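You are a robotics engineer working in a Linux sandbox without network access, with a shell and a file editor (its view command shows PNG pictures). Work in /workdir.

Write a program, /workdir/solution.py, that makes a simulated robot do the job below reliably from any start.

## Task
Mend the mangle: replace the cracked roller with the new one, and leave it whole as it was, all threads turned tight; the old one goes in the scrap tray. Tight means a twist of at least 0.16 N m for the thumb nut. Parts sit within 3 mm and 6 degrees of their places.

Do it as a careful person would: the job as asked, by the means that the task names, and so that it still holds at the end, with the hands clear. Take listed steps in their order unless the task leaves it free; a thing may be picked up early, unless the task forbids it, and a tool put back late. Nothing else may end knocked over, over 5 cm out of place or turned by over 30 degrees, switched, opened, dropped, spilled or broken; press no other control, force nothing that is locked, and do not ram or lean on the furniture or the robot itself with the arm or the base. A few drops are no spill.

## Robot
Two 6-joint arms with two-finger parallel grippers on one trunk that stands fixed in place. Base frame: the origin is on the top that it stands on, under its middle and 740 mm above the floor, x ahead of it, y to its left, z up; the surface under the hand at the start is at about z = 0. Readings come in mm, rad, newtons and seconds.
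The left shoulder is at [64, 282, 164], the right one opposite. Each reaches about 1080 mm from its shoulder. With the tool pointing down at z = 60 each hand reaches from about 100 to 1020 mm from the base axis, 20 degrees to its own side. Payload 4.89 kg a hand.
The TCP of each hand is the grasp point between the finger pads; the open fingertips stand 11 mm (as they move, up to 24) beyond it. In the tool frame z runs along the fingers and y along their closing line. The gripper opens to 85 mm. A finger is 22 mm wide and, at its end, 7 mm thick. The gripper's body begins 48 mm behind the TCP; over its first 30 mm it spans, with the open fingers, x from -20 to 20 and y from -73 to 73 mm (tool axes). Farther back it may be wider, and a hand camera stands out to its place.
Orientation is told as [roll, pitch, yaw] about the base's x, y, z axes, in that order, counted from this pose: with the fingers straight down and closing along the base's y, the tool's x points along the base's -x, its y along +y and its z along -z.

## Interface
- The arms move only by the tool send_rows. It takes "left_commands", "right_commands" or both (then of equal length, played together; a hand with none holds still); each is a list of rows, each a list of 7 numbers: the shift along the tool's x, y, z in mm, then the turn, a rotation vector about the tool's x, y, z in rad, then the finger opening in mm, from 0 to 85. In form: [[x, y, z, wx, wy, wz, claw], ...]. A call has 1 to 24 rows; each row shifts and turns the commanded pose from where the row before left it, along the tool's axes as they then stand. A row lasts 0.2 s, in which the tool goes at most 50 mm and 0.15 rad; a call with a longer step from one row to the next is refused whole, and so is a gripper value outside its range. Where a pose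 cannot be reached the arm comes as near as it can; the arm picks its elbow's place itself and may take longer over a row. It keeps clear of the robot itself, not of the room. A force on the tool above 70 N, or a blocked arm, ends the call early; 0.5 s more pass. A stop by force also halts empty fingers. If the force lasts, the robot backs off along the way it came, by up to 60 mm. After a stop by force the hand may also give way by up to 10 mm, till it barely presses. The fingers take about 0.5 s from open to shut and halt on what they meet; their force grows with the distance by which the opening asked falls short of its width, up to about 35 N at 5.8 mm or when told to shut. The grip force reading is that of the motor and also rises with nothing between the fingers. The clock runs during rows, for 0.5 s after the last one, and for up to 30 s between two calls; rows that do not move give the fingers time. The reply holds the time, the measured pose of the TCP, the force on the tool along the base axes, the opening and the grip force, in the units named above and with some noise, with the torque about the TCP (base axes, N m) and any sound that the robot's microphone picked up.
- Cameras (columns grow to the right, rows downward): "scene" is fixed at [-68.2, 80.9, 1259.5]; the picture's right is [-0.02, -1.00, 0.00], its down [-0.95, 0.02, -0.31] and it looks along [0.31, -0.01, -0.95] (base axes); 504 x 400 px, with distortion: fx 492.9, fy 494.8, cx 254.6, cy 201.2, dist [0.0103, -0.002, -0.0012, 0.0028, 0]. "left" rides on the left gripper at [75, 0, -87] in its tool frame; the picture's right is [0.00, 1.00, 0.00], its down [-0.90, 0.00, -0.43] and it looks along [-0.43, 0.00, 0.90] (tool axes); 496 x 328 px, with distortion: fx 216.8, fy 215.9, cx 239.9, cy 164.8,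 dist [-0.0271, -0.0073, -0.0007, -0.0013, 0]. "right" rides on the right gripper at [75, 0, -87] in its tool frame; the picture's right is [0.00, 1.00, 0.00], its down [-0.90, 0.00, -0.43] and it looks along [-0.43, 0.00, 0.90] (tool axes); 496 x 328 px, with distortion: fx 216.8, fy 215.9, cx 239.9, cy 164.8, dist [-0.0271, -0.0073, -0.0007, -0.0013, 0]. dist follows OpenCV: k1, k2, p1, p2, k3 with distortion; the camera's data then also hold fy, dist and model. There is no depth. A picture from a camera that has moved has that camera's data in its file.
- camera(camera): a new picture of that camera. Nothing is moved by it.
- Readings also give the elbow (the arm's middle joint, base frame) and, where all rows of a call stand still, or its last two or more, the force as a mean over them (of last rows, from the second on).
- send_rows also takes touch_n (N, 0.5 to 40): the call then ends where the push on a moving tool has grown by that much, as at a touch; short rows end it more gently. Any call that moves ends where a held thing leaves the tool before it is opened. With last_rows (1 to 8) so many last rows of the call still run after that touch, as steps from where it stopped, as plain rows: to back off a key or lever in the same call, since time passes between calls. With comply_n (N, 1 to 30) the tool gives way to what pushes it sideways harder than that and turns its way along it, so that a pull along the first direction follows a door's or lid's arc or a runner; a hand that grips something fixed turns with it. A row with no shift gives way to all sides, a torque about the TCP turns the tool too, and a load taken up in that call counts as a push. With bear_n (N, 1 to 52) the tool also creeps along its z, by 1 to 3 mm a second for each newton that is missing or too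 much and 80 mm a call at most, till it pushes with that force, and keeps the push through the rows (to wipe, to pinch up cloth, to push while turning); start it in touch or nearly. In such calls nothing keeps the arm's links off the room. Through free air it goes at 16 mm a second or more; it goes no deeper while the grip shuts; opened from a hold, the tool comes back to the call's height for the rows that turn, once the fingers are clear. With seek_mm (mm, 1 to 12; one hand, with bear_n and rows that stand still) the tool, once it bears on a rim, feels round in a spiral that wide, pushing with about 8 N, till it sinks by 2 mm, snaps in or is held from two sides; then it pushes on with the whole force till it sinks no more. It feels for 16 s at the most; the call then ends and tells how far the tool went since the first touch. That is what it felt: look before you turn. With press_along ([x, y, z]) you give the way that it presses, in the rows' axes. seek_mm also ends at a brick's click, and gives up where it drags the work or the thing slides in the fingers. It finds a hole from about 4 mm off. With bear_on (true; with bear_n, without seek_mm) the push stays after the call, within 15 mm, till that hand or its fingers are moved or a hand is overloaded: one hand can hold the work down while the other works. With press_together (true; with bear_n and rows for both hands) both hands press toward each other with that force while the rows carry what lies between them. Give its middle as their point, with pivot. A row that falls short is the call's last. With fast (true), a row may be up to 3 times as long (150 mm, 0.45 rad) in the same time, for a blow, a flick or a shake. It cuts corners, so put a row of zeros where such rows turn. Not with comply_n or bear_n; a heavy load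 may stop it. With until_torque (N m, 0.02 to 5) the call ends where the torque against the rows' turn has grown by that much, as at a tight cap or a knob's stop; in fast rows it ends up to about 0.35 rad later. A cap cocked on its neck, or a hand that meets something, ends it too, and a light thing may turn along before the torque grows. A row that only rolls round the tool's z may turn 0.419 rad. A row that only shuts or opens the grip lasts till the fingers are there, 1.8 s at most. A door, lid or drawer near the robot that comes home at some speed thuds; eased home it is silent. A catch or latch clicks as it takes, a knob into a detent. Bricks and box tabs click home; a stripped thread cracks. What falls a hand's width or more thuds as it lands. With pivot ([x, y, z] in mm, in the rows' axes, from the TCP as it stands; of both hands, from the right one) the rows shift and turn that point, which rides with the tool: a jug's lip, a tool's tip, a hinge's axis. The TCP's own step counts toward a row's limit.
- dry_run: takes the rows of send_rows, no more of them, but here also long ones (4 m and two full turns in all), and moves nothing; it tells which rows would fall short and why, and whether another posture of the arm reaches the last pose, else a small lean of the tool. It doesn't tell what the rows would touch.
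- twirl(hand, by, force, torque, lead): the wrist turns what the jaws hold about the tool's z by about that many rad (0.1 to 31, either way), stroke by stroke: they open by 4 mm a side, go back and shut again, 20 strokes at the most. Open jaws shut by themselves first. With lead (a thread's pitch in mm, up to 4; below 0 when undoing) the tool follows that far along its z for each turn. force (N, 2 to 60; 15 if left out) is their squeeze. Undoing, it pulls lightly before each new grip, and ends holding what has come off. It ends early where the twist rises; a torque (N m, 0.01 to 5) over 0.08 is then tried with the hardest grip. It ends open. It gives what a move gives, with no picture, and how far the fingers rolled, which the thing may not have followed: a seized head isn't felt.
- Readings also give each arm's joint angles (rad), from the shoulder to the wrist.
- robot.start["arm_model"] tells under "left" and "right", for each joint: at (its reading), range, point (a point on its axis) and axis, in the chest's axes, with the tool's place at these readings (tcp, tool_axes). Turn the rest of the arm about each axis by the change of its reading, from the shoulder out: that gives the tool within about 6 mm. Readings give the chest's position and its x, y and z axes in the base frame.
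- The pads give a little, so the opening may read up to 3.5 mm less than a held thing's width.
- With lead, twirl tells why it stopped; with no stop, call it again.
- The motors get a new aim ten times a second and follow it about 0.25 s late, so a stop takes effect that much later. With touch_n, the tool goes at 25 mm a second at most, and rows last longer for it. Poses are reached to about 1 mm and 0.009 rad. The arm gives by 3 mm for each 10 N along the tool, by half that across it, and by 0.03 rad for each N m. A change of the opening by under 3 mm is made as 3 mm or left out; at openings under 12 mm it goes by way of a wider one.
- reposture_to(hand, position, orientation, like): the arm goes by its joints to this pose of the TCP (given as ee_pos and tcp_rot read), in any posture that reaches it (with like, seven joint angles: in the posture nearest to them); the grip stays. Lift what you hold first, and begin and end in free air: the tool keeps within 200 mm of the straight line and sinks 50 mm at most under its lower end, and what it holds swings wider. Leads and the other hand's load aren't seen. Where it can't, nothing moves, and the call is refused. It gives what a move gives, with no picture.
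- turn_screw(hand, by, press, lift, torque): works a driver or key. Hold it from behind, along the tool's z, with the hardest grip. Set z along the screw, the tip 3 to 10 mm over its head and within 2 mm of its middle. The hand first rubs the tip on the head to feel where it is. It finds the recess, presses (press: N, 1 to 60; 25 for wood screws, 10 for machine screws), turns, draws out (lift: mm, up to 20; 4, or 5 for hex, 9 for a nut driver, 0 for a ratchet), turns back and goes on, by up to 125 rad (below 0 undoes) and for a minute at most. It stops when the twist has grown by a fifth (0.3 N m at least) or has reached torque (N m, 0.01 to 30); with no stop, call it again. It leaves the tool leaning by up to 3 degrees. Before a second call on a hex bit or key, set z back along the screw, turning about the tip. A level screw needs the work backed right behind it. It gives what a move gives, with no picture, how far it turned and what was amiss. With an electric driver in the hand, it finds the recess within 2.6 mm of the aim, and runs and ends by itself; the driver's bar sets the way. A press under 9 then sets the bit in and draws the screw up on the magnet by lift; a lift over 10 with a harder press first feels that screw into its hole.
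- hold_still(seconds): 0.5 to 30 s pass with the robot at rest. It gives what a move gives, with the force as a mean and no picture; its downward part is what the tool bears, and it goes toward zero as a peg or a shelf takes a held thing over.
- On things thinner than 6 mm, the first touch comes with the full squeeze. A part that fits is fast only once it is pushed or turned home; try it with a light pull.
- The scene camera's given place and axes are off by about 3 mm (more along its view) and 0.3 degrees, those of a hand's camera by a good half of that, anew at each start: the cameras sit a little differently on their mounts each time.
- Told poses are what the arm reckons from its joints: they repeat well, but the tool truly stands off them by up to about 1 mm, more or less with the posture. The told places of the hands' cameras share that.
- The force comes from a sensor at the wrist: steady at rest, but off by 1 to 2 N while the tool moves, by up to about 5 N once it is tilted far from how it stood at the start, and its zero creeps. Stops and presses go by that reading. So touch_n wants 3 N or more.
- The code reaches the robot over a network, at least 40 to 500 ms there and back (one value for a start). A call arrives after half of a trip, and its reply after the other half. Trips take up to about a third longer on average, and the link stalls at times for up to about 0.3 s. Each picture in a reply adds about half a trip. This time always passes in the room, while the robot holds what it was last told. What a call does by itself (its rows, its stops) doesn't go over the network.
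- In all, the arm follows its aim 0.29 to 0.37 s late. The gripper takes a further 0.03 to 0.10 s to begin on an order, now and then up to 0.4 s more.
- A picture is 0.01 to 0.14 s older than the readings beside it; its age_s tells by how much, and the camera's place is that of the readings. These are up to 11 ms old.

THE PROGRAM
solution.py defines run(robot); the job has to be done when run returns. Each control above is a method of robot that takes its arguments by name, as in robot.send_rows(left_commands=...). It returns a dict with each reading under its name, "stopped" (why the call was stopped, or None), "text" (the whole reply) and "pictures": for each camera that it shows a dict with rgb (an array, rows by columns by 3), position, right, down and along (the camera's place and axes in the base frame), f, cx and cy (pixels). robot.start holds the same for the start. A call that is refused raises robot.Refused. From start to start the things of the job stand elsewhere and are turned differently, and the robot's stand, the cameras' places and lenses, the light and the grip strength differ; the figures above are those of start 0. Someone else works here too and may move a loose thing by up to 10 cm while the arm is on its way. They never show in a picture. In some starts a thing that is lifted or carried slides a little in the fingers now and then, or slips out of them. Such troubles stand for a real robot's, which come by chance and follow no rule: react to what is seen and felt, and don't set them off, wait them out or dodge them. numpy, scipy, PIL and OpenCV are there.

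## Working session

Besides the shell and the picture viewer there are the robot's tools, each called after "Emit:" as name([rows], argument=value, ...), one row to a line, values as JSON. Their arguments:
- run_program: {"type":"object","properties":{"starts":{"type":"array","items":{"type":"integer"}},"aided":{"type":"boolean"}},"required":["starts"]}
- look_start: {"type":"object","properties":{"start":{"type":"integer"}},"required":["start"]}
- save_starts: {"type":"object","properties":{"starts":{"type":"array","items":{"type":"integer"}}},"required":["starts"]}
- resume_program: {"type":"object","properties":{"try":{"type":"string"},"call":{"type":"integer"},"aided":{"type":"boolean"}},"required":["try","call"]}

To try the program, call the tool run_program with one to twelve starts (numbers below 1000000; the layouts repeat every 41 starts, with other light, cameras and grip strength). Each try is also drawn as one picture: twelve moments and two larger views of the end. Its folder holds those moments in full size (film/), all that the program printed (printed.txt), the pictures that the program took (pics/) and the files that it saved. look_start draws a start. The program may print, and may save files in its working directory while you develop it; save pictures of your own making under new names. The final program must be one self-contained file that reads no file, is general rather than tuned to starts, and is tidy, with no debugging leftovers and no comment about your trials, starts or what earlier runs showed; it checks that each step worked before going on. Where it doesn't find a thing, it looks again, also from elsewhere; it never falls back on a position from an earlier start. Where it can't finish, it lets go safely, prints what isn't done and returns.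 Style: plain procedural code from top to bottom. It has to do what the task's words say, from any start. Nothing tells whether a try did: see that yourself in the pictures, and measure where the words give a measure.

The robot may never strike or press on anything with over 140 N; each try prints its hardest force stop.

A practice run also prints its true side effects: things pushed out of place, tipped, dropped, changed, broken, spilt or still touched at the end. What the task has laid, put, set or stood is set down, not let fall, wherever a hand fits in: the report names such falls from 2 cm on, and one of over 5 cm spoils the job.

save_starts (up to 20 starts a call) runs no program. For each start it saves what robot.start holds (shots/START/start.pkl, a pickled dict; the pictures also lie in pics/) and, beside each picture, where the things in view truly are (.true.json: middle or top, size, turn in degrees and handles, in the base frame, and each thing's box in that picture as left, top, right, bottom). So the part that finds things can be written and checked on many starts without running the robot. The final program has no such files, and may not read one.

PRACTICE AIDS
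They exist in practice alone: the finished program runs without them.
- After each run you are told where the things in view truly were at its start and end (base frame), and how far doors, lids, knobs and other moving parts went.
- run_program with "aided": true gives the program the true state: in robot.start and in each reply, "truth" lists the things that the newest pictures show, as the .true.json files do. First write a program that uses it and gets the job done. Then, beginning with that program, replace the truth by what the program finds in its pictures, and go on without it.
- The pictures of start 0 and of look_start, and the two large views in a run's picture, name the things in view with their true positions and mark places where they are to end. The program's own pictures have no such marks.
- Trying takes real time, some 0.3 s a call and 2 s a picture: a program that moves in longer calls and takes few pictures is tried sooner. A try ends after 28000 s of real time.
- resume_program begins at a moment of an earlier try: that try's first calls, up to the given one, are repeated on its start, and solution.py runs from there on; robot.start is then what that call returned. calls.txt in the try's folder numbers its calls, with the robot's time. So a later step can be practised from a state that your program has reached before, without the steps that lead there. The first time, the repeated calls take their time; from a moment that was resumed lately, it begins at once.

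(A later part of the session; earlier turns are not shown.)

```bash
cd /workdir/dev; cat vis.py mod.py
```

```text
# ---------------------------------------------------------------- pictures

# Colours relative to the table's: log(R/G), log(G/B), log(brightness).
COLOURS = {
    'table': [(0.01, 0.02, -0.25), (0, -0.01, 0), (-0.03, -0.06, 0.25), (0.01, 0.03, -0.7)],
    'wood': [(0, 0.13, 0), (-0.02, 0.09, 0.35), (-0.04, 0.05, 0.5), (-0.1, 0.04, 0.6)],
    'brass': [(0, 0.32, 0), (-0.04, 0.24, 0.45), (-0.12, 0.14, 0.8), (0.04, 0.48, -0.3)],
    'orange': [(0.12, 0.28, -0.3), (0.08, 0.18, -0.1), (0.16, 0.38, -0.7), (0.09, 0.17, -0.8)],
    'cream': [(-0.16, -0.12, 0.55), (-0.14, -0.09, 0.1)],
    'glare': [(-0.22, -0.22, 0.85), (-0.22, -0.05, 0.9)],
    'grey': [(-0.17, -0.15, -0.6), (-0.35, -0.45, -0.4), (-0.45, -0.35, 0.2)],
    'black': [(-0.17, -0.15, -1.2), (-0.08, -0.05, -1.4)],
    'green': [(-0.5, 0, -0.55), (-0.38, -0.1, 0.15), (-0.3, 0.05, -0.7)],
    'red': [(0.25, -0.2, -0.1), (0.5, -0.17, -0.5), (0.75, -0.1, -1.2)],
}


def colour_shares(rgb):
    """For each colour class, how far every pixel belongs to it."""
    red, green, blue = np.moveaxis(np.log(cv2.GaussianBlur(rgb, (0, 0), 0.8) + 6), -1, 0)
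    tint = np.dstack([red - green, green - blue, green])
    brown = tint[(np.abs(tint[..., 0] - 0.25) < 0.16) & (np.abs(tint[..., 1] - 0.27) < 0.17) & (green > 3.9)]
    table = np.median(brown, axis=0) if len(brown) > 500 else np.array([0.22, 0.27, 4.75])
    for _ in range(4):
        close = brown[np.linalg.norm(brown[:, :2] - table[:2], axis=1) < 0.05]
        table = np.median(close, axis=0) if len(close) > 200 else table
    scale = np.array([1.3, 1.0, 0.18], np.float32)
    tint = (tint - table.astype(np.float32)) * scale
    apart = np.stack([np.min([np.linalg.norm(tint - scale * np.float32(shade), axis=2) for shade in shades], axis=0)
                      for shades in COLOURS.values()])
    weight = np.exp((apart.min(axis=0) - apart) / 0.015)
    return dict(zip(COLOURS, weight / weight.sum(axis=0)))


def project(view, points):
    local = (points - view['position']) @ view['axes']
    return local[..., :2] / np.maximum(local[..., 2:], 1.0) * view['focal'] + view['centre']


def sample(image, pixels):
    """The image at these pixels; zero outside it."""
    flat = np.clip(pixels, -9, 2000).reshape(-1, 2).astype(np.float32)
    flat = np.pad(flat, ((0, -len(flat) % 1024), (0, 0))).reshape(-1, 1024, 2)
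    values = cv2.remap(image, flat, None, cv2.INTER_LINEAR).reshape(-1, *image.shape[2:])
    return values[:pixels.size // 2].reshape(pixels.shape[:-1] + image.shape[2:])


def fill_hull(image, view, points, value):
    if ((points - view['position']) @ view['axes'][:, 2]).min() > 5:
        hull = cv2.convexHull(np.clip(project(view, points), -4000, 4000).round().astype(np.int32))
        cv2.fillConvexPoly(image, hull, value)


def make_view(picture, hand, tool, opening):
    """A picture without distortion, with its camera's pose and a mask of what the fingers leave free."""
    matrix = np.array([[picture['f'], 0, picture['cx']], [0, picture['fy'], picture['cy']], [0, 0, 1]])
    rgb = cv2.undistort(picture['rgb'].astype(np.float32), matrix, np.array(picture['dist'], float))
    (p, R), (position, axes) = tool, world['mount'][hand]
    view = {'rgb': rgb, 'position': p + R @ position, 'axes': R @ axes,
            'focal': np.diag(matrix)[:2], 'centre': matrix[:2, 2] - 0.5}
    mixed = rgb @ np.float32([[0.33, 1.2, 0], [0.34, -1.2, 1.2], [0.33, 0, -1.2]])
    view['mixed'] = cv2.GaussianBlur(mixed, (0, 0), 0.6)
    free = cv2.erode((rgb.max(axis=2) > 0).astype(np.float32), np.ones((7, 7)), borderValue=0)
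    half, tip = opening / 2, tip_reach(opening)
    finger = [(12, half + 0.5, tip + 1), (12, half + 8, tip + 1), (12, half + 17, tip - 14), (12, half + 0.5, tip - 38)]
    links = [(20, half, tip - 39), (17, half + 31, tip - 42), (20, 10, -62), (17, half / 2 + 52, -68), (20, 12, -85)]
    for piece in (finger, links, [(13, 0, -47), (13, 38, -47), (38, 0, -70), (38, 38, -70)]):
        for side in (-1, 1):
            corners = np.array([(sign * x, side * y, z) for x, y, z in piece for sign in (-1, 1)])
            fill_hull(free, view, p + corners @ R.T, 0)
    view['free'] = free
    return view


# ---------------------------------------------------------------- fitting outlines

def line(start, end, spacing=3.0):
    start, end = np.array(start, float), np.array(end, float)
    length = np.linalg.norm(end - start)
    count = int(min(length / spacing, 45)) + 1
    steps = (np.arange(count)[:, None] + 0.5) / count
    return np.hstack([start + steps * (end - start), np.tile((end - start) / length, (count, 1))])


def ring(centre, axis, radius):
    first, second = np.roll(axis, 1), np.roll(axis, 2)
    angles = np.linspace(0, 2 * PI, int(12 + 2 * radius), endpoint=False)[:, None]
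    return np.hstack([centre + radius * (np.cos(angles) * first + np.sin(angles) * second),
                      np.cos(angles) * second - np.sin(angles) * first])


def shape(bricks=(), drums=(), marks=()):
    """A model made of bricks (centre, size), drums (centre, axis, radius, length) and further edges."""
    edges, solids = list(marks), []
    for centre, size in bricks:
        centre, half = np.array(centre, float), np.array(size) / 2
        for axis in np.eye(3):
            for first, second in ((1, 1), (1, -1), (-1, 1), (-1, -1)):
                middle = centre + half * (first * np.roll(axis, 1) + second * np.roll(axis, 2))
                edges.append(line(middle - half * axis, middle + half * axis))
        normals = np.vstack([np.eye(3), -np.eye(3)])
        solids.append((normals, normals @ centre + np.tile(half, 2) - 0.3))
    for centre, axis, radius, length in drums:
        edges += [ring(centre + end * axis * length / 2, axis, radius) for end in (-1, 1)]
        normals = np.vstack([axis, -axis, ring(0, axis, 1.0)[:, :3]])
        reach = np.r_[[length / 2 - 0.3] * 2, np.full(len(normals) - 2, 0.965 * radius)]
        solids.append((normals, normals @ centre + reach))
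    boxes = list(bricks) + [(centre, np.where(axis, length, 2 * radius)) for centre, axis, radius, length in drums]
    return {'edges': np.vstack(edges), 'solids': solids, 'drums': drums, 'boxes': boxes}


def seen_edges(model, eye):
    """The model's edge points, with their directions, that can be seen from eye (in its own axes)."""
    edges = [model['edges']]
    for centre, axis, radius, length in model['drums']:
        toward = eye - centre - axis * ((eye - centre) @ axis)
        near = radius / max(np.linalg.norm(toward), 1e-6)
        if near < 0.9:
            for side in (-1, 1):
                limb = centre + near * (near * toward + side * np.sqrt(1 - near ** 2) * np.cross(axis, toward))
                edges.append(line(limb - axis * length / 2, limb + axis * length / 2))
    edges = np.vstack(edges)
    for normals, offsets in model['solids']:
        rate = (eye - edges[:, :3]) @ normals.T
        cross = (offsets - edges[:, :3] @ normals.T) / np.where(np.abs(rate) < 1e-9, 1e-9, rate)
        enter, leave = np.where(rate < 0, cross, 0).max(axis=1), np.where(rate >= 0, cross, 1).min(axis=1)
        edges = edges[np.maximum(enter, 0) >= leave]
    return edges


def match_edges(view, model, pose, reach):
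    """For each seen edge point: the Jacobian, the way to the nearest step in the picture, and how clear that is."""
    p, R = pose
    edges = seen_edges(model, (view['position'] - p) @ R)
    pixels = project(view, p + edges[:, :3] @ R.T)
    keep = sample(view['free'], pixels) > 0.9
    edges, pixels = edges[keep], pixels[keep]
    if len(edges) == 0:
        return np.zeros((0, 6)), np.zeros(0), np.zeros(0)
    points = edges[:, :3]
    moved = [project(view, p + (points + 0.01 * step) @ R.T) - pixels
             for step in [edges[:, 3:], X, Y, Z, *(np.cross(axis, points) / 100 for axis in np.eye(3))]]
    along = moved[0] / np.maximum(np.linalg.norm(moved[0], axis=1, keepdims=True), 1e-9)
    across = along[:, ::-1] * [-1, 1]
    jacobian = np.stack([(step * across).sum(axis=1) for step in moved[1:]], axis=1) * np.repeat([100, 10000], 3)
    ways = np.arange(-reach - 1, reach + 1.01, 0.5)
    grid = pixels[:, None] + ways[:, None] * across[:, None]
    profile = sum(sample(view['mixed'], grid + shift * along[:, None]) for shift in (-1.2, 0, 1.2)) / 3
    slope = np.linalg.norm(profile[:, 2:] - profile[:, :-2], axis=2)
    clear = slope / (0.06 * profile[:, 1:-1, 0] + 4)
    clear = clear ** 2 / (1 + clear ** 2) * (sample(view['free'], grid[:, 1:-1]) > 0.9)
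    peaks = (slope[:, 1:-1] >= slope[:, :-2]) & (slope[:, 1:-1] > slope[:, 2:])
    merit = peaks * clear[:, 1:-1] * np.exp(-0.5 * (ways[2:-2] / (0.7 * reach)) ** 2)
    rows, best = np.arange(len(points)), merit.argmax(axis=1)
    before, top, after = (slope[rows, best + step] for step in range(3))
    way = ways[2:-2][best] + 0.25 * np.clip((after - before) / np.maximum(2 * top - before - after, 1e-6), -1, 1)
    return jacobian, way, clear[rows, best + 1] * peaks[rows, best]


def fit_pose(views, model, pose, slack, reaches=(5, 5, 4, 3, 2, 2, 2)):
    """Pull a model's outline onto the pictures' edges. slack is the doubt in mm and rad, in the model's axes.

    Returns the pose and the share of the outline that found an edge."""
    p, R = pose
    total, stiffness, share = np.zeros(6), np.diag(1 / np.maximum(slack, 1e-5) ** 2), 0.0
    for reach in reaches:
        jacobian, way, clear = (np.concatenate(column) for column in
                                zip(*[match_edges(view, model, (p, R), reach) for view in views]))
        if len(way) < 20:
            return pose, 0.0
        step = np.zeros(6)
        for tolerance in reach * np.array([1.0, 0.5, 0.3, 0.25]):
            weight = clear ** 2 / (1 + ((way - jacobian @ step) / tolerance) ** 2) ** 2 * min(1, 150 / len(way))
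            step = np.linalg.solve(jacobian.T @ (weight[:, None] * jacobian) + stiffness,
                                   jacobian.T @ (weight * way) - stiffness @ total)
        p, R, total = p + R @ step[:3], R @ spin(step[3:]), total + step
        share = np.mean(clear * np.exp(-0.5 * ((way - jacobian @ step) / 0.7) ** 2))
    return (p, R), share


# ---------------------------------------------------------------- the things

# The robot's own mast and its foot, and the place of a camera on its hand.
MAST = [((-15, 0, 60), np.eye(3), (230, 120, 120)), ((-108, 0, 560), spin(-0.18 * Y), (60, 60, 920))]
CAMERA_MOUNT = np.array([75.0, 0.0, -87.0]), Rotation.from_euler('xyz', [-25.49, 0, 90], degrees=True).as_matrix()

# Straight pieces of the open gripper's outline, as its own camera sees them (tool axes, one side).
GRIPPER_OUTLINE = [((10.99, 47.98, 7.92), (11.08, 43.3, 7.49)), ((6.68, 42.0, 9.6), (-6.53, 41.84, 9.02)),
                   ((-9.26, 41.97, 5.54), (-9.48, 42.05, -22.33)), ((11.69, 12.89, -49.16), (11.36, 7.51, -48.98)),
                   ((11.35, 5.84, -49.48), (11.37, 1.0, -50.8)), ((7.59, 55.67, -2.13), (7.69, 55.65, -19.66)),
                   ((11.84, 43.65, 3.94), (11.93, 43.6, -23.62))]

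# Each part in its own axes, from its middle: x is the way that lies along the rollers, z is up.
NUT = shape(drums=[(2 * Z, Z, 14.8, 12), (-6 * Z, Z, 8.5, 4)], marks=[ring(end * 8 * Z, Z, 3.9) for end in (-1, 1)])
NUT_DISC = shape(drums=NUT['drums'][:1])
BLOCK = shape(bricks=[((-10.4, 0, -3), (2.8, 31.5, 48)), ((10.4, 0, -3), (2.8, 31.5, 48)), ((0, 0, -3), (18, 18, 48))],
              drums=[(24.3 * Z, Z, 7.5, 6.6)])
YOKE = shape(bricks=[(ORIGIN, (304, 32, 16))],
             marks=[ring(side * ROD_V * X + end * 8 * Z, Z, 4.75) for side in (-1, 1) for end in (-1, 1)])
ROLLER = shape(drums=[(ORIGIN, X, 21, 168), (ORIGIN, X, 8.4, 229)])
TRAY = shape(bricks=[(side * 138 * X, (4, 115, 30)) for side in (-1, 1)]
             + [(side * 55.5 * Y, (280, 4, 30)) for side in (-1, 1)])
CRADLE = shape(bricks=[(-9 * Z, (140, 60, 8)), (-60 * X, (20, 60, 26)), (60 * X, (20, 60, 26))])


def calibrate(hand, picture):
    """Correct the camera's place on the hand by the outline of the open fingers in its picture."""
    position, axes = world['mount'][hand]
    view = make_view(picture, hand, (ORIGIN, np.eye(3)), 85)
    view['free'][:-3] = 1
    model = shape(marks=[line(np.multiply(a, (1, side, 1)) - position, np.multiply(b, (1, side, 1)) - position, 1.5)
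                         for a, b in GRIPPER_OUTLINE for side in (-1, 1)])
    starts = [ORIGIN] + [sign * 2.5 * axes[:, i] for sign in (-1, 1) for i in range(3)]
    slack = np.array([2, 2, 2, 0.0015, 0.0015, 0.0015])
    (p, R), share = max((fit_pose([view], model, (position + start, np.eye(3)), slack, (8, 6, 4, 3, 2, 2))
                         for start in starts), key=lambda result: result[1])
    if share > 0.6:
        world['mount'][hand] = R.T @ (position - p) + position, R.T @ axes
```

```bash
cd /workdir/dev; cat find.py plan.py
```

```text
# ---------------------------------------------------------------- searching pictures

UPRIGHT, ON_END, ON_SIDE, UPSIDE_DOWN = np.eye(3), spin(Y * PI / 2), spin(X * PI / 2), spin(X * PI)

# size: the box that holds it, coloured: the part of that box that shows its colours; rests: the ways it may lie;
# turns: how many headings are tried; share: how much of its outline must be seen to believe it;
# grip: the TCP's height over its middle; free: the lift that takes it clear of its seat.
KINDS = {
    'nut': dict(model=NUT, size=(29, 29, 16), colours=('brass', 'orange', 'glare'), turns=12, share=0.42,
                rests=(UPRIGHT, UPSIDE_DOWN, ON_SIDE), grip=18.5, free=22, bias=(0.6, 0, -0.5)),
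    'block': dict(model=BLOCK, size=(24, 32, 54), colours=('orange', 'brass', 'black'), turns=24, share=0.36,
                  rests=(UPRIGHT, UPSIDE_DOWN, ON_END, ON_SIDE), grip=24.5, free=35, bias=(1.0, 0, 0.3)),
    'yoke': dict(model=YOKE, size=(304, 32, 16), colours=('wood', 'brass', 'glare'), turns=45, share=0.5,
                 rests=(UPRIGHT, ON_SIDE), grip=17.5, free=46, bias=(0, 0, 1.8)),
    'old roller': dict(model=ROLLER, size=(229, 42, 42), coloured=(168, 42, 42), colours=('orange', 'brass'),
                       turns=21, share=0.35, rests=(UPRIGHT,), grip=8, free=55, bias=ORIGIN),
    'new roller': dict(model=ROLLER, size=(226, 42, 42), colours=('cream', 'glare'),
                       turns=21, share=0.4, rests=(UPRIGHT,), grip=8, free=55, bias=ORIGIN),
    'tray': dict(model=TRAY, size=(280, 115, 30), colours=('red',), turns=15, rests=(UPRIGHT,)),
    'cradle': dict(model=CRADLE, size=(140, 60, 26), colours=('wood', 'glare'), turns=15, rests=(UPRIGHT,)),
    'plate': dict(size=(282, 110, 12), colours=('green',), turns=15, rests=(UPRIGHT,)),
}


def shares(view, *colours):
    if 'shares' not in view:
        view['shares'] = colour_shares(view['rgb'])
    return view['free'] * sum(view['shares'][colour] for colour in colours)


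def cast(view, pixels, height):
    """Where the rays through these pixels come down to a height."""
    rays = np.c_[(pixels - view['centre']) / view['focal'], np.ones(len(pixels))] @ view['axes'].T
    return (view['position'] + rays * (height - view['position'][2]) / np.minimum(rays[:, 2:], -1e-3))[:, :2]


def table_bounds(views):
    """The lowest and the highest x and y at which the views show the table's top."""
    masks = [cv2.morphologyEx(np.uint8(shares(view, 'table') > 0.5), cv2.MORPH_OPEN, np.ones((9, 9))) for view in views]
    points = np.vstack([cast(view, np.argwhere(mask)[:, ::-1], 0) for view, mask in zip(views, masks)])
    if len(points) < 1000:
        raise Stuck('the table is not to be seen')
    return np.percentile(points, [0.03, 99.97], axis=0)


def colour_layers(view, colours, hidden):
    """Where the colours show, and where they could show: over the table and beside the hidden boxes."""
    free = view['free'].copy()
    low, high = world['table']
    ground = cast(view, np.argwhere(free >= 0)[:, ::-1], 0).reshape(*free.shape, 2)
    free[((ground < (NEAREST_X - 30, low[1])) | (ground > high - (8, 0))).any(axis=2)] = 0
    for solid in hidden:
        fill_hull(free, view, corners(solid), 0)
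    return np.dstack([free * shares(view, *colours), free])


def colour_score(view, layers, size, rest, places):
    """How well a box at each of these places (x, y, z, yaw) is filled, and not overrun, by the colour."""
    half = np.array(size) / 2
    inner = half - np.minimum(0.3 * half, 5)
    inside = np.stack(np.meshgrid(*[np.linspace(-h, h, int(np.clip(h / 8 + 2, 2, 8))) for h in inner]), -1)
    inside = inside.reshape(-1, 3) @ rest.T
    a, b, c = np.abs(rest) @ half
    top = np.array([point for t in np.linspace(-0.7, 0.7, 5) for sign in (-1, 1)
                    for point in ((t * a, sign * (b + 5), c), (sign * (a + 5), t * b, c))])
    points = np.vstack([inside, top, top * (1, 1, -1)])
    cos, sin = np.cos(places[:, 3:]), np.sin(places[:, 3:])
    turned = np.dstack([cos * points[:, 0] - sin * points[:, 1], sin * points[:, 0] + cos * points[:, 1],
                        np.broadcast_to(points[:, 2], (len(places), len(points)))])
    values = sample(layers, project(view, places[:, None, :3] + turned))
    filled, seen = values[:, :len(inside)].mean(axis=1).T
    overrun = values[:, len(inside):, 0].reshape(len(places), 2, -1).min(axis=1).mean(axis=1)
    return 2 * filled / (1 + seen) - 0.8 * overrun


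def search(view, thing, hidden=(), near=None, radius=150.0, floor=0.0):
    """Rough poses of a thing that rests at the height floor, best first, each with its score."""
    layers = colour_layers(view, thing['colours'], hidden)
    pixels = np.argwhere(layers[..., 0] > 0.5)[:, ::-1]
    size, found = thing.get('coloured', thing['size']), []
    for rest in thing['rests']:
        half = np.abs(rest) @ size / 2
        pitch, height, turn = half[:2].min() / 3, floor + half[2], 2 * PI / thing['turns']
        seeds = cast(view, pixels, height)
        if near is not None:
            seeds = seeds[np.linalg.norm(seeds - near[:2], axis=1) < radius]
        seeds = np.unique((seeds / pitch).round(), axis=0) * pitch
        seeds = seeds[::len(seeds) // 1200 + 1]
        places = np.array([(x, y, height, turn * i) for x, y in seeds for i in range(thing['turns'])])
        scores = colour_score(view, layers, size, rest, places) if len(seeds) else np.zeros(1)
        peaks = []
        for _ in range(4):
            if scores.max() < 0.2:
                break
            place = places[scores.argmax()]
            scores[np.linalg.norm(places[:, :2] - place[:2], axis=1) < half[:2].max()] = 0
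            for shrink in (1.0, 0.7, 0.4, 0.2):
                steps = np.array(list(np.ndindex(5, 5, 1, 5))) - (2, 2, 0, 2)
                tries = place + steps * shrink * (pitch, pitch, 0, turn / 2)
                merit = colour_score(view, layers, size, rest, tries)
                place = tries[merit > merit.max() - 0.005].mean(axis=0)
            if not any(apart(place, peak) < 3 and abs(np.sin(place[3] - peak[3])) < 0.15 for peak in peaks):
                peaks.append(place)
                found.append((merit.max(), (place[:3], spin(Z * place[3]) @ rest)))
    return sorted(found, key=lambda entry: -entry[0])


def fit_thing(views, thing, pose, sideways, upward, yaw, reaches=(6, 5, 4, 3, 2, 2)):
    """Fit a resting thing's outline; the doubts are given along the base's axes."""
    share_out = np.abs(pose[1].T)
    slack = np.r_[share_out @ (sideways, sideways, upward), share_out @ (0, 0, yaw)]
    (p, R), share = fit_pose(views, thing['model'], pose, slack, reaches)
    return (p, spin(Z * Rotation.from_matrix(R @ pose[1].T).as_rotvec()[2]) @ pose[1]), share


def leaflet_boxes(views):
    """Boxes for the leaflet, a tent of card, from the long line in which its front meets the table."""
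    points = []
    for view in views:
        card = np.uint8(colour_layers(view, ('cream', 'glare'), ())[..., 0] > 0.5)
        card = cv2.morphologyEx(card, cv2.MORPH_OPEN, np.ones((5, 5)))
        beside = cv2.dilate(np.uint8(shares(view, 'table') > 0.5), np.ones((3, 3)))
        points.append(cast(view, np.argwhere(card & beside)[:, ::-1], 0))
    points = np.vstack(points + [np.zeros((1, 2))])
    best = points[:0]
    for yaw in np.arange(-0.7, 0.7, 0.012):
        depth = points @ heading(yaw)[:2]
        for level in np.unique((depth / 4).round()) * 4:
            inliers = points[np.abs(depth - level) < 4]
            if len(inliers) > len(best):
                best, R, front = inliers, spin(Z * yaw), level
    across = np.sort(best @ R[:2, 1])
    across = max(np.split(across, np.flatnonzero(np.diff(across) > 120) + 1), key=len)
    if np.ptp(across) < 250:
        return []
    foot, width = R @ (front, (across[0] + across[-1]) / 2, 0), 420 + abs(420 - np.ptp(across))
    return [box(foot + R @ (70, 0, 131), R @ spin(Y * 0.46), (8, width, 296)),
            box(foot + R @ (162, 0, 133), R, (64, width, 266)), box(foot + R @ (115, 0, 40), R, (150, width, 80))]


# ---------------------------------------------------------------- what stands where

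def add_thing(kind, name, seat=None):
    """A thing is at 'seat', 'mangle' (lying on it), 'table' or 'tray'; or at None while held or not found."""
    thing = dict(KINDS[kind], kind=kind, name=name, seat=seat, pose=seat, at='seat' if seat else None)
    world['things'].append(thing)
    return thing


def is_long(thing):
    return thing['size'][0] > 100


def half_height(thing, R):
    return np.abs(R[2]) @ thing['size'] / 2


def top(solid):
    centre, R, half = solid
    return centre[2] + np.abs(R[2]) @ half


def solids(thing):
    p, R = thing['pose']
    return [box(p + R @ centre, R, size) for centre, size in thing['model']['boxes']]


def known_boxes(*left_out):
    return world['fixed'] + [solid for thing in world['things'] if thing['at'] and thing['name'] not in left_out
                             for solid in solids(thing)]


def mangle_boxes(crank_sides):
    """The mangle's plate, lower roller and crank, and on either side its foot, post, bracket and rod."""
    pieces = [(0, 0, 6, 110, 282, PLATE_TOP), (0, 0, 88, 44, 186, 44)]
    for side in crank_sides:
        pieces += [(0, side * 175, 88, 20, 30, 24), (0, side * 195, 48, 36, 70, 36)]
    for side in (-1, 1):
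        pieces += [(0, side * BLOCK_V, 28, 90, 18, 56), (0, side * BLOCK_V, 110, 60, 18, 110),
                   (0, side * 128, 105, 24, 44, 26), (0, side * ROD_V, 170, 8, 8, 120)]
    return [box(on_mangle(*piece[:3]), spin(Z * world['yaw']), piece[3:]) for piece in pieces]


def filling(thing):
    """Spheres that fill a thing, in its own axes."""
    spheres = []
    for centre, size in thing['model']['boxes']:
        radius = min(size) / 2
        grid = [np.linspace(-reach, reach, int(np.ceil(reach / 9)) + 1) for reach in np.array(size) / 2 - radius]
        spheres += [(*np.add(centre, point), radius) for point in itertools.product(*grid)]
    return np.array(spheres)


def carried_spheres(load):
    """The held thing in the tool's axes, as it was taken and as it may slide."""
    spheres = placed(filling(load['thing']), load['offset'], load['turn'])
    return np.vstack([spheres, spheres + (0, 0, 10, 0)])


# ---------------------------------------------------------------- travelling

def least_room(hand, poses, jaw, stacked, carried=None):
    return min(clearance(hand, *pose, jaw, stacked, carried)
               for start, goal in zip(poses, poses[1:]) for pose in path(hand, start, goal, 20))


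def route(hand, start, goal, jaw):
    """Poses that lead up, across and down again, no higher than needed; None if there is no clear way."""
    jaw_now = world['jaw'][hand]
    around = stack(known_boxes()), carried_spheres(world['load']) if world['load'] else None
    leaving = max(0, 5 - clearance(hand, *start, jaw_now, *around))
    arriving = max(0, 5 - clearance(hand, *goal, jaw, *around))
    best, best_merit = None, -10.0
    for height, bulge in itertools.product(np.arange(max(min(start[0][2], goal[0][2]), 140), 660, 25), (0, 130, 260)):
        raised, over = [(np.r_[q[:2], max(q[2], height)], Q) for q, Q in (start, goal)]
        halves = path(hand, raised, over, 20)
        middle = halves[len(halves) // 2]
        across = [raised, (middle[0] + bulge * X, middle[1]), over] if bulge else [raised, over]
        merit = min(least_room(hand, across, jaw, *around) - 15, 5) - (height + bulge) / 200
        if merit > best_merit:
            upright = min(least_room(hand, [start, raised], jaw_now, *around) + leaving,
                          least_room(hand, [over, goal], jaw, *around) + arriving)
            merit -= 3 * max(0, 4 - upright)
            if merit > best_merit:
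                best, best_merit = across, merit
        if best_merit > 5 - height / 200:
            break
    return best


def stand_by(hand):
    if world['busy'] == hand:
        if not (travel(hand, *ready_pose(hand), 85) and move(hand, *standby_pose(hand))):
            raise Stuck(f'the {hand} hand cannot get clear')
        world['busy'] = None


def travel(hand, p, R, jaw=None):
    """Take a hand to a pose while the other one stands by. Returns whether it arrived."""
    if world['busy'] != hand:
        stand_by(other(hand))
        world['busy'] = hand
        move(hand, *ready_pose(hand))
    jaw = world['jaw'][hand] if jaw is None else jaw
    poses = route(hand, world['aim'][hand], (p, R), jaw)
    if poses is None:
        legs = route(hand, world['aim'][hand], ready_pose(hand), jaw), route(hand, ready_pose(hand), (p, R), jaw)
        poses = all(legs) and legs[0] + legs[1]
    return bool(poses and move(hand, *poses[0]) and all(move(hand, *pose, jaw) for pose in poses[1:])
                and move_exactly(hand, p, R, jaw, within=1.5))


# ---------------------------------------------------------------- choosing grasps and places

def parking(thing):
    """Free places on the table (cost, foot, yaw), the near and roomy ones first."""
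    new_roller = [(centre, R, half + 45) for rival in world['things'] if rival['kind'] == 'new roller'
                  and rival['at'] == 'table' and rival is not thing for centre, R, half in solids(rival)]
    stacked = stack(known_boxes(thing['name']) + new_roller + world['blocked'])
    (_, right), (far, left) = world['table']
    reach = max(thing['size'][0] / 2 - 18, 0)
    footprint = np.array([(x, 0, 20, 20) for x in np.linspace(-reach, reach, int(reach / 12) + 1)])
    places = []
    for yaw in world['yaw'] + np.array([0, PI / 2]):
        R = spin(Z * yaw)
        for x, y in itertools.product(np.arange(230, far - 90, 30), np.arange(right + 200, left - 200, 30)):
            foot = np.array([x, y, 0])
            room = gap(placed(footprint, foot, R), stacked)
            if room > 45:
                cost = (apart(foot, thing['pose'][0]) + apart(foot, thing['seat'][0])) / 200 - min(room, 65) / 30
                places += [(cost, foot, yaw), (cost, foot, yaw - PI)]
    places.sort(key=lambda place: place[0])
    return [(0, foot, yaw) for _, foot, yaw in places[:600]]


def places_for(thing, goal):
    """The ways (cost, foot, the tool's yaw) to set a thing down at its 'seat', in the 'tray' or on the 'table'."""
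    if goal == 'table':
        return parking(thing)
    p, R = thing['seat'] if goal == 'seat' else world['tray']['pose']
    foot = np.r_[p[:2], p[2] - thing['size'][2] / 2 if goal == 'seat' else TRAY_FLOOR]
    turns = (0, PI, PI / 2, -PI / 2) if thing['kind'] == 'nut' else (0, PI)
    return [(0 if is_long(thing) or not turn else 2, foot, bearing(R[:, 0]) + turn) for turn in turns]


def choose_place(hand, load, goal, places):
    """The cheapest of the places that the hand can reach with this load: its cost, and the thing's pose there."""
    thing = load['thing']
    stacked, carried = stack(known_boxes(thing['name'])), carried_spheres(load)
    best = None
    for cost, foot, yaw in places:
        tool = tool_axes(yaw, load['pitch'])
        R = tool @ load['level']
        centre = foot + half_height(thing, R) * Z
        p = centre - tool @ load['offset']
        if goal == 'seat':
            room = clearance(hand, p + (thing['free'] + 12) * Z, tool, 32, stacked, carried) + 8
            cost += 3 * (thing['kind'] in ('block', 'yoke') and R[:, 0] @ thing['seat'][1][:, 0] < 0)
        else:
            room = min([clearance(hand, p - back * tool[:, 2], tool, load['jaw'], stacked) for back in (0, 45)]
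                       + [clearance(hand, p + up * Z, tool, 32, stacked, carried) for up in (60, 130, 200)])
        if goal == 'table' and room > 12:
            room = clearance(world['main'], centre + thing['grip'] * Z, tool_axes(yaw), load['jaw'], stacked)
        if room > (12 if goal == 'table' else 3) and (best is None or cost < best[0]):
            best = cost, (centre, R)
            if cost == 0:
                break
    return best


def grasp_styles(thing, goal):
    """Ways to take a thing (cost, hand, yaw, pitch, roll, shift along it, spare opening), cheapest first."""
    R, kind = thing['pose'][1], thing['kind']
    flat, seated = abs(R[2, 2]) > 0.7, thing['at'] == 'seat'
    plain = seated or goal == 'seat'
    hands = (world['main'],) if seated or (plain and kind != 'new roller') else HANDS
    count = 12 if kind == 'nut' and flat else 4 if kind == 'block' and flat and not plain else 2
    yaws = bearing(R[:, 0] if flat or is_long(thing) else R[:, 2]) + np.arange(count) * 2 * PI / count
    pitches = (0,) if plain else (0, 0.35, -0.35, PI / 4, -PI / 4)
    rolls = (0, 0.2, -0.2, 0.4, -0.4, 0.6, -0.6) if 'roller' in kind and not seated else (0,)
    shifts = (0,) if seated or not is_long(thing) else (0, 15, -15) if plain else (0, 15, -15, 35, -35, 55, -55)
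    styles = []
    for hand, yaw, pitch, roll, shift, spare in itertools.product(hands, yaws, pitches, rolls, shifts, (16, 10)):
        turn = abs(wrap(yaw - bearing(R[:, 0] if seated else -world['aim'][hand][1][:, 0])))
        cost = (hand != world['main']) + turn / 3 + 5 * abs(pitch) + 8 * abs(roll) + abs(shift) / 7 + (16 - spare) / 3
        if R[2, 2] < 0.7:
            cost += 0 if rights_it(thing, yaw, pitch) else 15
        styles.append((cost, hand, yaw, pitch, roll, shift, spare))
    return sorted(styles)


def rights_it(thing, yaw, pitch):
    """Whether a thing taken at this pitch, and set down at the opposite one, comes a quarter turn nearer upright."""
    up = thing['pose'][1][:, 2]
    return abs(pitch) > 0.7 and (spin(-2 * pitch * heading(yaw + PI / 2)) @ up)[2] > up[2] + 0.5


def make_grasp(thing, hand, yaw, pitch, roll, shift, spare):
    """The tool's pose for a style of grasp, and how the thing will then sit in the hand."""
    centre, R = thing['pose']
    below = half_height(thing, R)
    banked = spin(roll * heading(yaw))
    tool = banked @ tool_axes(yaw, pitch)
    if 'roller' in thing['kind'] or (thing['kind'] == 'nut' and abs(R[2, 2]) > 0.7):
        R = banked @ spin(Z * yaw) @ (UPRIGHT if R[2, 2] > 0 else UPSIDE_DOWN)
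    turn, width = tool.T @ R, np.abs(tool[:, 1] @ R) @ thing['size']
    depth = thing['grip'] if R[2, 2] > 0.7 and not pitch else min(thing['grip'], 16.5)
    offset = depth * Z - shift * heading(yaw) @ tool
    pitch = -pitch if rights_it(thing, yaw, pitch) else pitch
    laid = tool_axes(yaw, pitch)
    for axes, height in ((tool, below), (laid, half_height(thing, laid @ turn))):
        tips = min(lowest(hand_spheres(-axes @ offset, axes, jaw)[:8]) for jaw in (width, width + spare))
        up = axes[2] * (1, 0, 1)
        offset -= max(0, 2.5 - height - tips) * up / (up @ up)
    return dict(thing=thing, hand=hand, p=centre - tool @ offset, R=tool, width=width, jaw=width + spare,
                offset=offset, turn=turn, level=turn, pitch=pitch)


def way_out(grasp, stacked):
    """Shifts that take a grasped thing into the open: straight up, or first to one side. None if neither is clear."""
    thing = grasp['thing']
    if thing['at'] == 'seat':
        return [(thing['free'] + 2) * Z]
    carried = placed(filling(thing), grasp['offset'], grasp['turn'])
    best, best_room = None, -1.0
    for aside in [ORIGIN] + [far * heading(yaw) for far in (40, 90) for yaw in np.arange(8) * PI / 4]:
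        shifts = [13 * Z, 13 * Z + aside, 45 * Z + aside]
        poses = [(grasp['p'] + shift, grasp['R']) for shift in shifts + [240 * Z + aside]]
        room = min(least_room(grasp['hand'], poses, grasp['width'], stacked, carried), 8) - np.linalg.norm(aside) / 30
        if room > best_room:
            best, best_room = shifts if aside.any() else shifts[2:], room
        if best_room > 6:
            break
    return best


def plan(thing, goal, failed):
    """The best grasp that takes a thing to a goal, or None. Styles that have failed are put last."""
    R = thing['pose'][1]
    if goal == 'seat' and R[2, 2] < 0.7:
        return None
    floor = thing['pose'][0][2] - half_height(thing, R)
    stacked = stack([solid for solid in known_boxes(thing['name']) if top(solid) > floor + 3])
    places = places_for(thing, goal)
    backs = (45,) if thing['at'] == 'seat' else (0, 20, 45, 110)
    best, best_merit = None, -np.inf
    for cost, hand, *style in grasp_styles(thing, goal):
        if 14 - cost <= best_merit:
            break
        grasp = make_grasp(thing, hand, *style)
        p, tool = grasp['p'], grasp['R']
        cost += 4 * sum(hand == tried['hand'] and np.linalg.norm(p - tried['p']) < 6
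                        and np.abs(tool - tried['R']).max() < 0.15 for tried in failed)
        room = 14
        for back in backs:
            if room > max(2, best_merit + cost):
                room = min(room, clearance(hand, p - back * tool[:, 2], tool, grasp['jaw'], stacked))
        if room > max(2, best_merit + cost):
            grasp['way'] = way_out(grasp, stacked)
            place = grasp['way'] and choose_place(hand, grasp, goal, places)
            if place and room - cost - place[0] > best_merit:
                best, best_merit = dict(grasp, goal=goal), room - cost - place[0]
    return best
```

```bash
cd /workdir/dev; cat look.py
```

```text
# ---------------------------------------------------------------- looking for things

def look(hand):
    picture = world['robot'].camera(camera=hand)['pictures'][hand]
    return make_view(picture, hand, measured(hand), reading(hand, 'opening'))


def tour(near):
    """Views from all over the table, beginning near a point."""
    stops = sorted(itertools.product((230, 430, 600), (-640, -320, 0, 320, 640)), key=lambda stop: apart(near, stop))
    for turned, (x, y) in itertools.product((False, True), stops):
        p, R = np.array([x, y, 400.0]), tool_axes(-np.copysign(PI / 2, y) * turned)
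        for hand in HANDS[::-1] if y > 0 else HANDS:
            if clearance(hand, p, R, 85, stack(known_boxes())) > 20 and travel(hand, p, R, 85):
                yield look(hand)
                break


def hiding(thing, floor=0.0):
    """Boxes for what could be taken for the thing, or stand in front of it."""
    boxes = known_boxes(thing['name'], 'the scrap tray', 'the cradle' if thing['kind'] == 'new roller' else '')
    return [(centre, R, half + 1.5) for centre, R, half in boxes if top((centre, R, half)) > floor + PLATE_TOP]


def make_out(thing, views, least, **where):
    """The pose at which a large thing's colour shows best. While it shows too little, more views are taken."""
    hidden = hiding(thing, where.get('floor', 0))
    found = [entry for view in views for entry in search(view, thing, hidden, **where)]
    more = tour(world['origin'])
    while not any(score > least for score, _ in found):
        view = next(more, None)
        if view is None:
            raise Stuck(f"{thing['name']} is not to be found")
        views.append(view)
        found = search(view, thing, hidden, **where)
    return max(found, key=lambda entry: entry[0])[1]


def look_down_on(p, yaw, lowest_height=190):
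    """A close view of a point, from where the hand has room and as little as may be stands in the way."""
    stacked = stack(known_boxes())
    screens = stack([solid for solid in known_boxes() if top(solid) > p[2] + 45] + world['fixed'][:1])
    options = []
    for hand, eighths, height, back in itertools.product(HANDS, range(8), (0, 70, 150), (0, 70, 140)):
        turn = yaw + eighths * PI / 4
        q, R = p + (lowest_height + height) * Z - back * heading(turn), tool_axes(turn)
        ray = np.c_[np.linspace(p + 12 * Z, q + R @ world['mount'][hand][0], 16), np.linspace(16, 4, 16)]
        cost = height / 30 + back / 30 + (0, 1.5, 0.7, 1.5)[eighths % 4] - min(gap(ray[1:], screens), 5)
        cost += abs(wrap(turn - bearing(-world['aim'][hand][1][:, 0]))) / 5 + 2 * (hand != world['main'])
        options.append((cost, hand, q, R))
    for _, hand, q, R in sorted(options, key=lambda option: option[0]):
        if clearance(hand, q, R, 85, stacked) > 15 and travel(hand, q, R, 85):
            return look(hand)
    return None


def ledges():
    """Boxes on which a small thing may come to lie: the mangle's plate, the tray's floor and the yoke."""
    p, R = world['tray']['pose']
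    return [world['fixed'][0], box(np.r_[p[:2], 0], R, (272, 107, 2 * TRAY_FLOOR))] + [
        solids(thing)[0] for thing in world['things'] if thing['kind'] == 'yoke' and thing['at'] == 'seat']


def floor_under(p):
    return max([0] + [top((centre, R, half)) for centre, R, half in ledges()
                      if (np.abs((p - centre) @ R) < half)[:2].all() and top((centre, R, half)) < p[2] + 10])


def variants(thing, p, R):
    """Poses that the colours alone cannot tell apart."""
    if is_long(thing):
        return [(p + shift * R[:, 0], R) for shift in (0, -14, 14, -28, 28)]
    return [(p, R)] if abs(R[2, 2]) > 0.7 else [(p, R), (p, spin(PI * Z) @ R)]


def sight(views, thing, near):
    """The pose near a point at which the thing's colours and outline fit close views best, or None."""
    floors = [0] + [top(ledge) for ledge in ledges()
                    if not is_long(thing) and gap(np.array([[*near[:2], top(ledge), 0]]), stack([ledge])) < 100]
    best, best_merit = None, 0.0
    for floor, view in itertools.product(floors, views):
        for score, rough in search(view, thing, hiding(thing, floor), near, 150 if len(views) == 1 else 30, floor):
            if score > 0.4 and (is_long(thing) or floor_under(rough[0]) == floor):
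                for pose in variants(thing, *rough):
                    pose, share = fit_thing(views, thing, pose, 6, 6 * is_long(thing), 0.3)
                    merit = share + 0.2 * score - apart(pose[0], near) / 2000
                    if share + max(score - 0.6, 0) / 2 > thing['share'] and merit > best_merit:
                        best, best_merit = pose, merit
    return best


def examine(thing, near):
    """Look closely for a thing near a point. A small one that is not as it was left is looked at from three sides."""
    left_at, before = thing['pose']
    aim, yaw, views = np.r_[near[:2], 10], bearing(before[:, 0]), []
    for _ in range(7):
        view = look_down_on(aim, yaw + len(views) * PI / 2, 100 if views else 190)
        pose = view and sight(views + [view], thing, aim)
        if not pose:
            return False
        p, R = pose
        views = views + [view] if apart(p, aim) < 15 else []
        as_left = np.linalg.norm(p - left_at) < 10 and min(R[2, 2], before[2, 2]) > 0.7
        if len(views) >= (1 if is_long(thing) or as_left else 3):
            if R[2, 2] > 0.7 and R[:, 0] @ before[:, 0] < 0:
                R = spin(Z * PI) @ R
            thing.update(pose=(p, R), views=views, at='table' if p[2] < 60 else 'mangle')
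            return True
        aim, yaw = p, bearing(R[:, 0]) if is_long(thing) else yaw
    return False


def find(thing):
    """Find a loose thing: where it was last, else anywhere on the table."""
    last = thing['pose'][0]
    thing['at'] = None
    if examine(thing, last):
        return
    seen = []
    for view in tour(last):
        for score, (p, _) in search(view, thing, hiding(thing))[:4]:
            if score > 0.45 and sum(apart(p, q) < 25 for q in seen) < 2:
                seen.append(p)
                if examine(thing, p):
                    return
    raise Stuck(f"{thing['name']} is not to be found")


def find_tray():
    tray = world['tray']
    view = look_down_on(tray['pose'][0], bearing(tray['pose'][1][:, 1]), 300)
    tray['pose'] = make_out(tray, [view] if view else [], 0.5)


def find_rod(p):
    """Where a seated nut's middle is, measured from right above it."""
    hand, R = world['main'], tool_axes(world['yaw'])
    for attempt in range(5):
        if not travel(hand, p + (43.5 + 20 * (attempt == 2)) * Z, R, 46):
            break
        view = look(hand)
        (q, _), share = max((fit_pose([view], NUT_DISC, (p + (dx, dy, 0), UPRIGHT), np.array([4, 4, 0, 0, 0, 0]))
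                             for dx in range(-8, 9, 4) for dy in range(-16, 17, 4)), key=lambda fit: fit[1])
        if share > 0.28:
            if apart(p, q) < 1.5:
                return q
            p = q
    raise Stuck('a thumb nut is not to be seen on the mangle')


def place_mangle(first, second, crank_sides):
    """Set the mangle's frame from its two rods, with u pointing away from the robot."""
    world['origin'] = (first + second) / 2 * (1, 1, 0)
    world['yaw'] = bearing(second - first) % PI - PI / 2
    world['fixed'] = mangle_boxes(crank_sides) + world['room']


def survey():
    """Find the table, the mangle and what stands round it. Returns the mangle's parts by name."""
    views = []
    for hand in HANDS[::-1]:
        if not travel(hand, *ready_pose(hand), 85):
            raise Stuck('the table cannot be surveyed')
        picture = world['robot'].camera(camera=hand)['pictures'][hand]
        calibrate(hand, picture)
        views.append(make_view(picture, hand, measured(hand), 85))
    world['table'] = table_bounds(views)
    world['room'].append(box((world['table'][1, 0] + 50, 0, 500), UPRIGHT, (100, 3000, 1000)))
    p = make_out(dict(KINDS['plate'], kind='plate', name='the mangle'), views, 0.3)[0]
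    yoke = dict(KINDS['yoke'], kind='yoke', name='the yoke', rests=(UPRIGHT,))
    p, R = make_out(yoke, views, 0.6, near=p, radius=70, floor=YOKE_Z - 8)
    place_mangle(p - ROD_V * R[:, 0], p + ROD_V * R[:, 0], (-1, 1))
    room = {hand: min(clearance(hand, on_mangle(0, v, 260), tool_axes(0), 46, stack(world['room']))
                      for v in (-ROD_V, 0, ROD_V)) for hand in HANDS}
    world['main'] = 'right' if room['right'] > min(room['left'], 24) else 'left'
    view = look_down_on(p, world['yaw'], 210)
    if view:
        views.append(view)
        p, R = make_out(yoke, [view], 0.6, near=p, radius=50, floor=YOKE_Z - 8)
        p, R = fit_thing([view], yoke, (p, R), 6, 0, 0.05)[0]
    handles = [sum(sample(shares(view, 'wood', 'brass'), project(view, on_mangle(0, side * v, 48)))
                   for view in views for v in range(185, 225, 5)) for side in (-1, 1)]
    crank_sides = (-1,) if handles[0] > handles[1] else (1,)
    world['room'] += leaflet_boxes(views)
    place_mangle(p - ROD_V * R[:, 0], p + ROD_V * R[:, 0], crank_sides)
    rods = [find_rod(on_mangle(0, -ROD_V, NUT_Z))]
    rods.append(find_rod(rods[0] + 2 * ROD_V * heading(world['yaw'] + PI / 2)))
    if abs(apart(*rods) - 2 * ROD_V) > 3:
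        raise Stuck('the thumb nuts do not stand as on this mangle')
    place_mangle(*rods, crank_sides)

    across, along = spin(Z * world['yaw']), spin(Z * (world['yaw'] + PI / 2))
    for side, word, rod in zip((-1, 1), ('right', 'left'), rods):
        add_thing('nut', f'the {word} nut', (np.r_[rod[:2], LOOSE_NUT_Z], across))
        add_thing('block', f'the {word} block', (on_mangle(0, side * BLOCK_V, BLOCK_Z), along * (side, side, 1)))
    add_thing('yoke', 'the yoke', (on_mangle(0, 0, YOKE_Z), along))
    old = add_thing('old roller', 'the cracked roller', (on_mangle(0, 0, ROLLER_Z), along))
    world['tray'], new = add_thing('tray', 'the scrap tray'), add_thing('new roller', 'the new roller')
    for thing in (world['tray'], new):
        thing.update(pose=make_out(thing, views, 0.62), at='table')
    new['seat'] = old['seat']
    cradle = add_thing('cradle', 'the cradle')
    for score, pose in sorted((entry for view in views for entry in search(view, cradle, hiding(cradle))),
                              key=lambda entry: entry[0]):
        if score > 0.7:
            cradle.update(pose=pose, at='table')
    return {thing['name']: thing for thing in world['things']}
```

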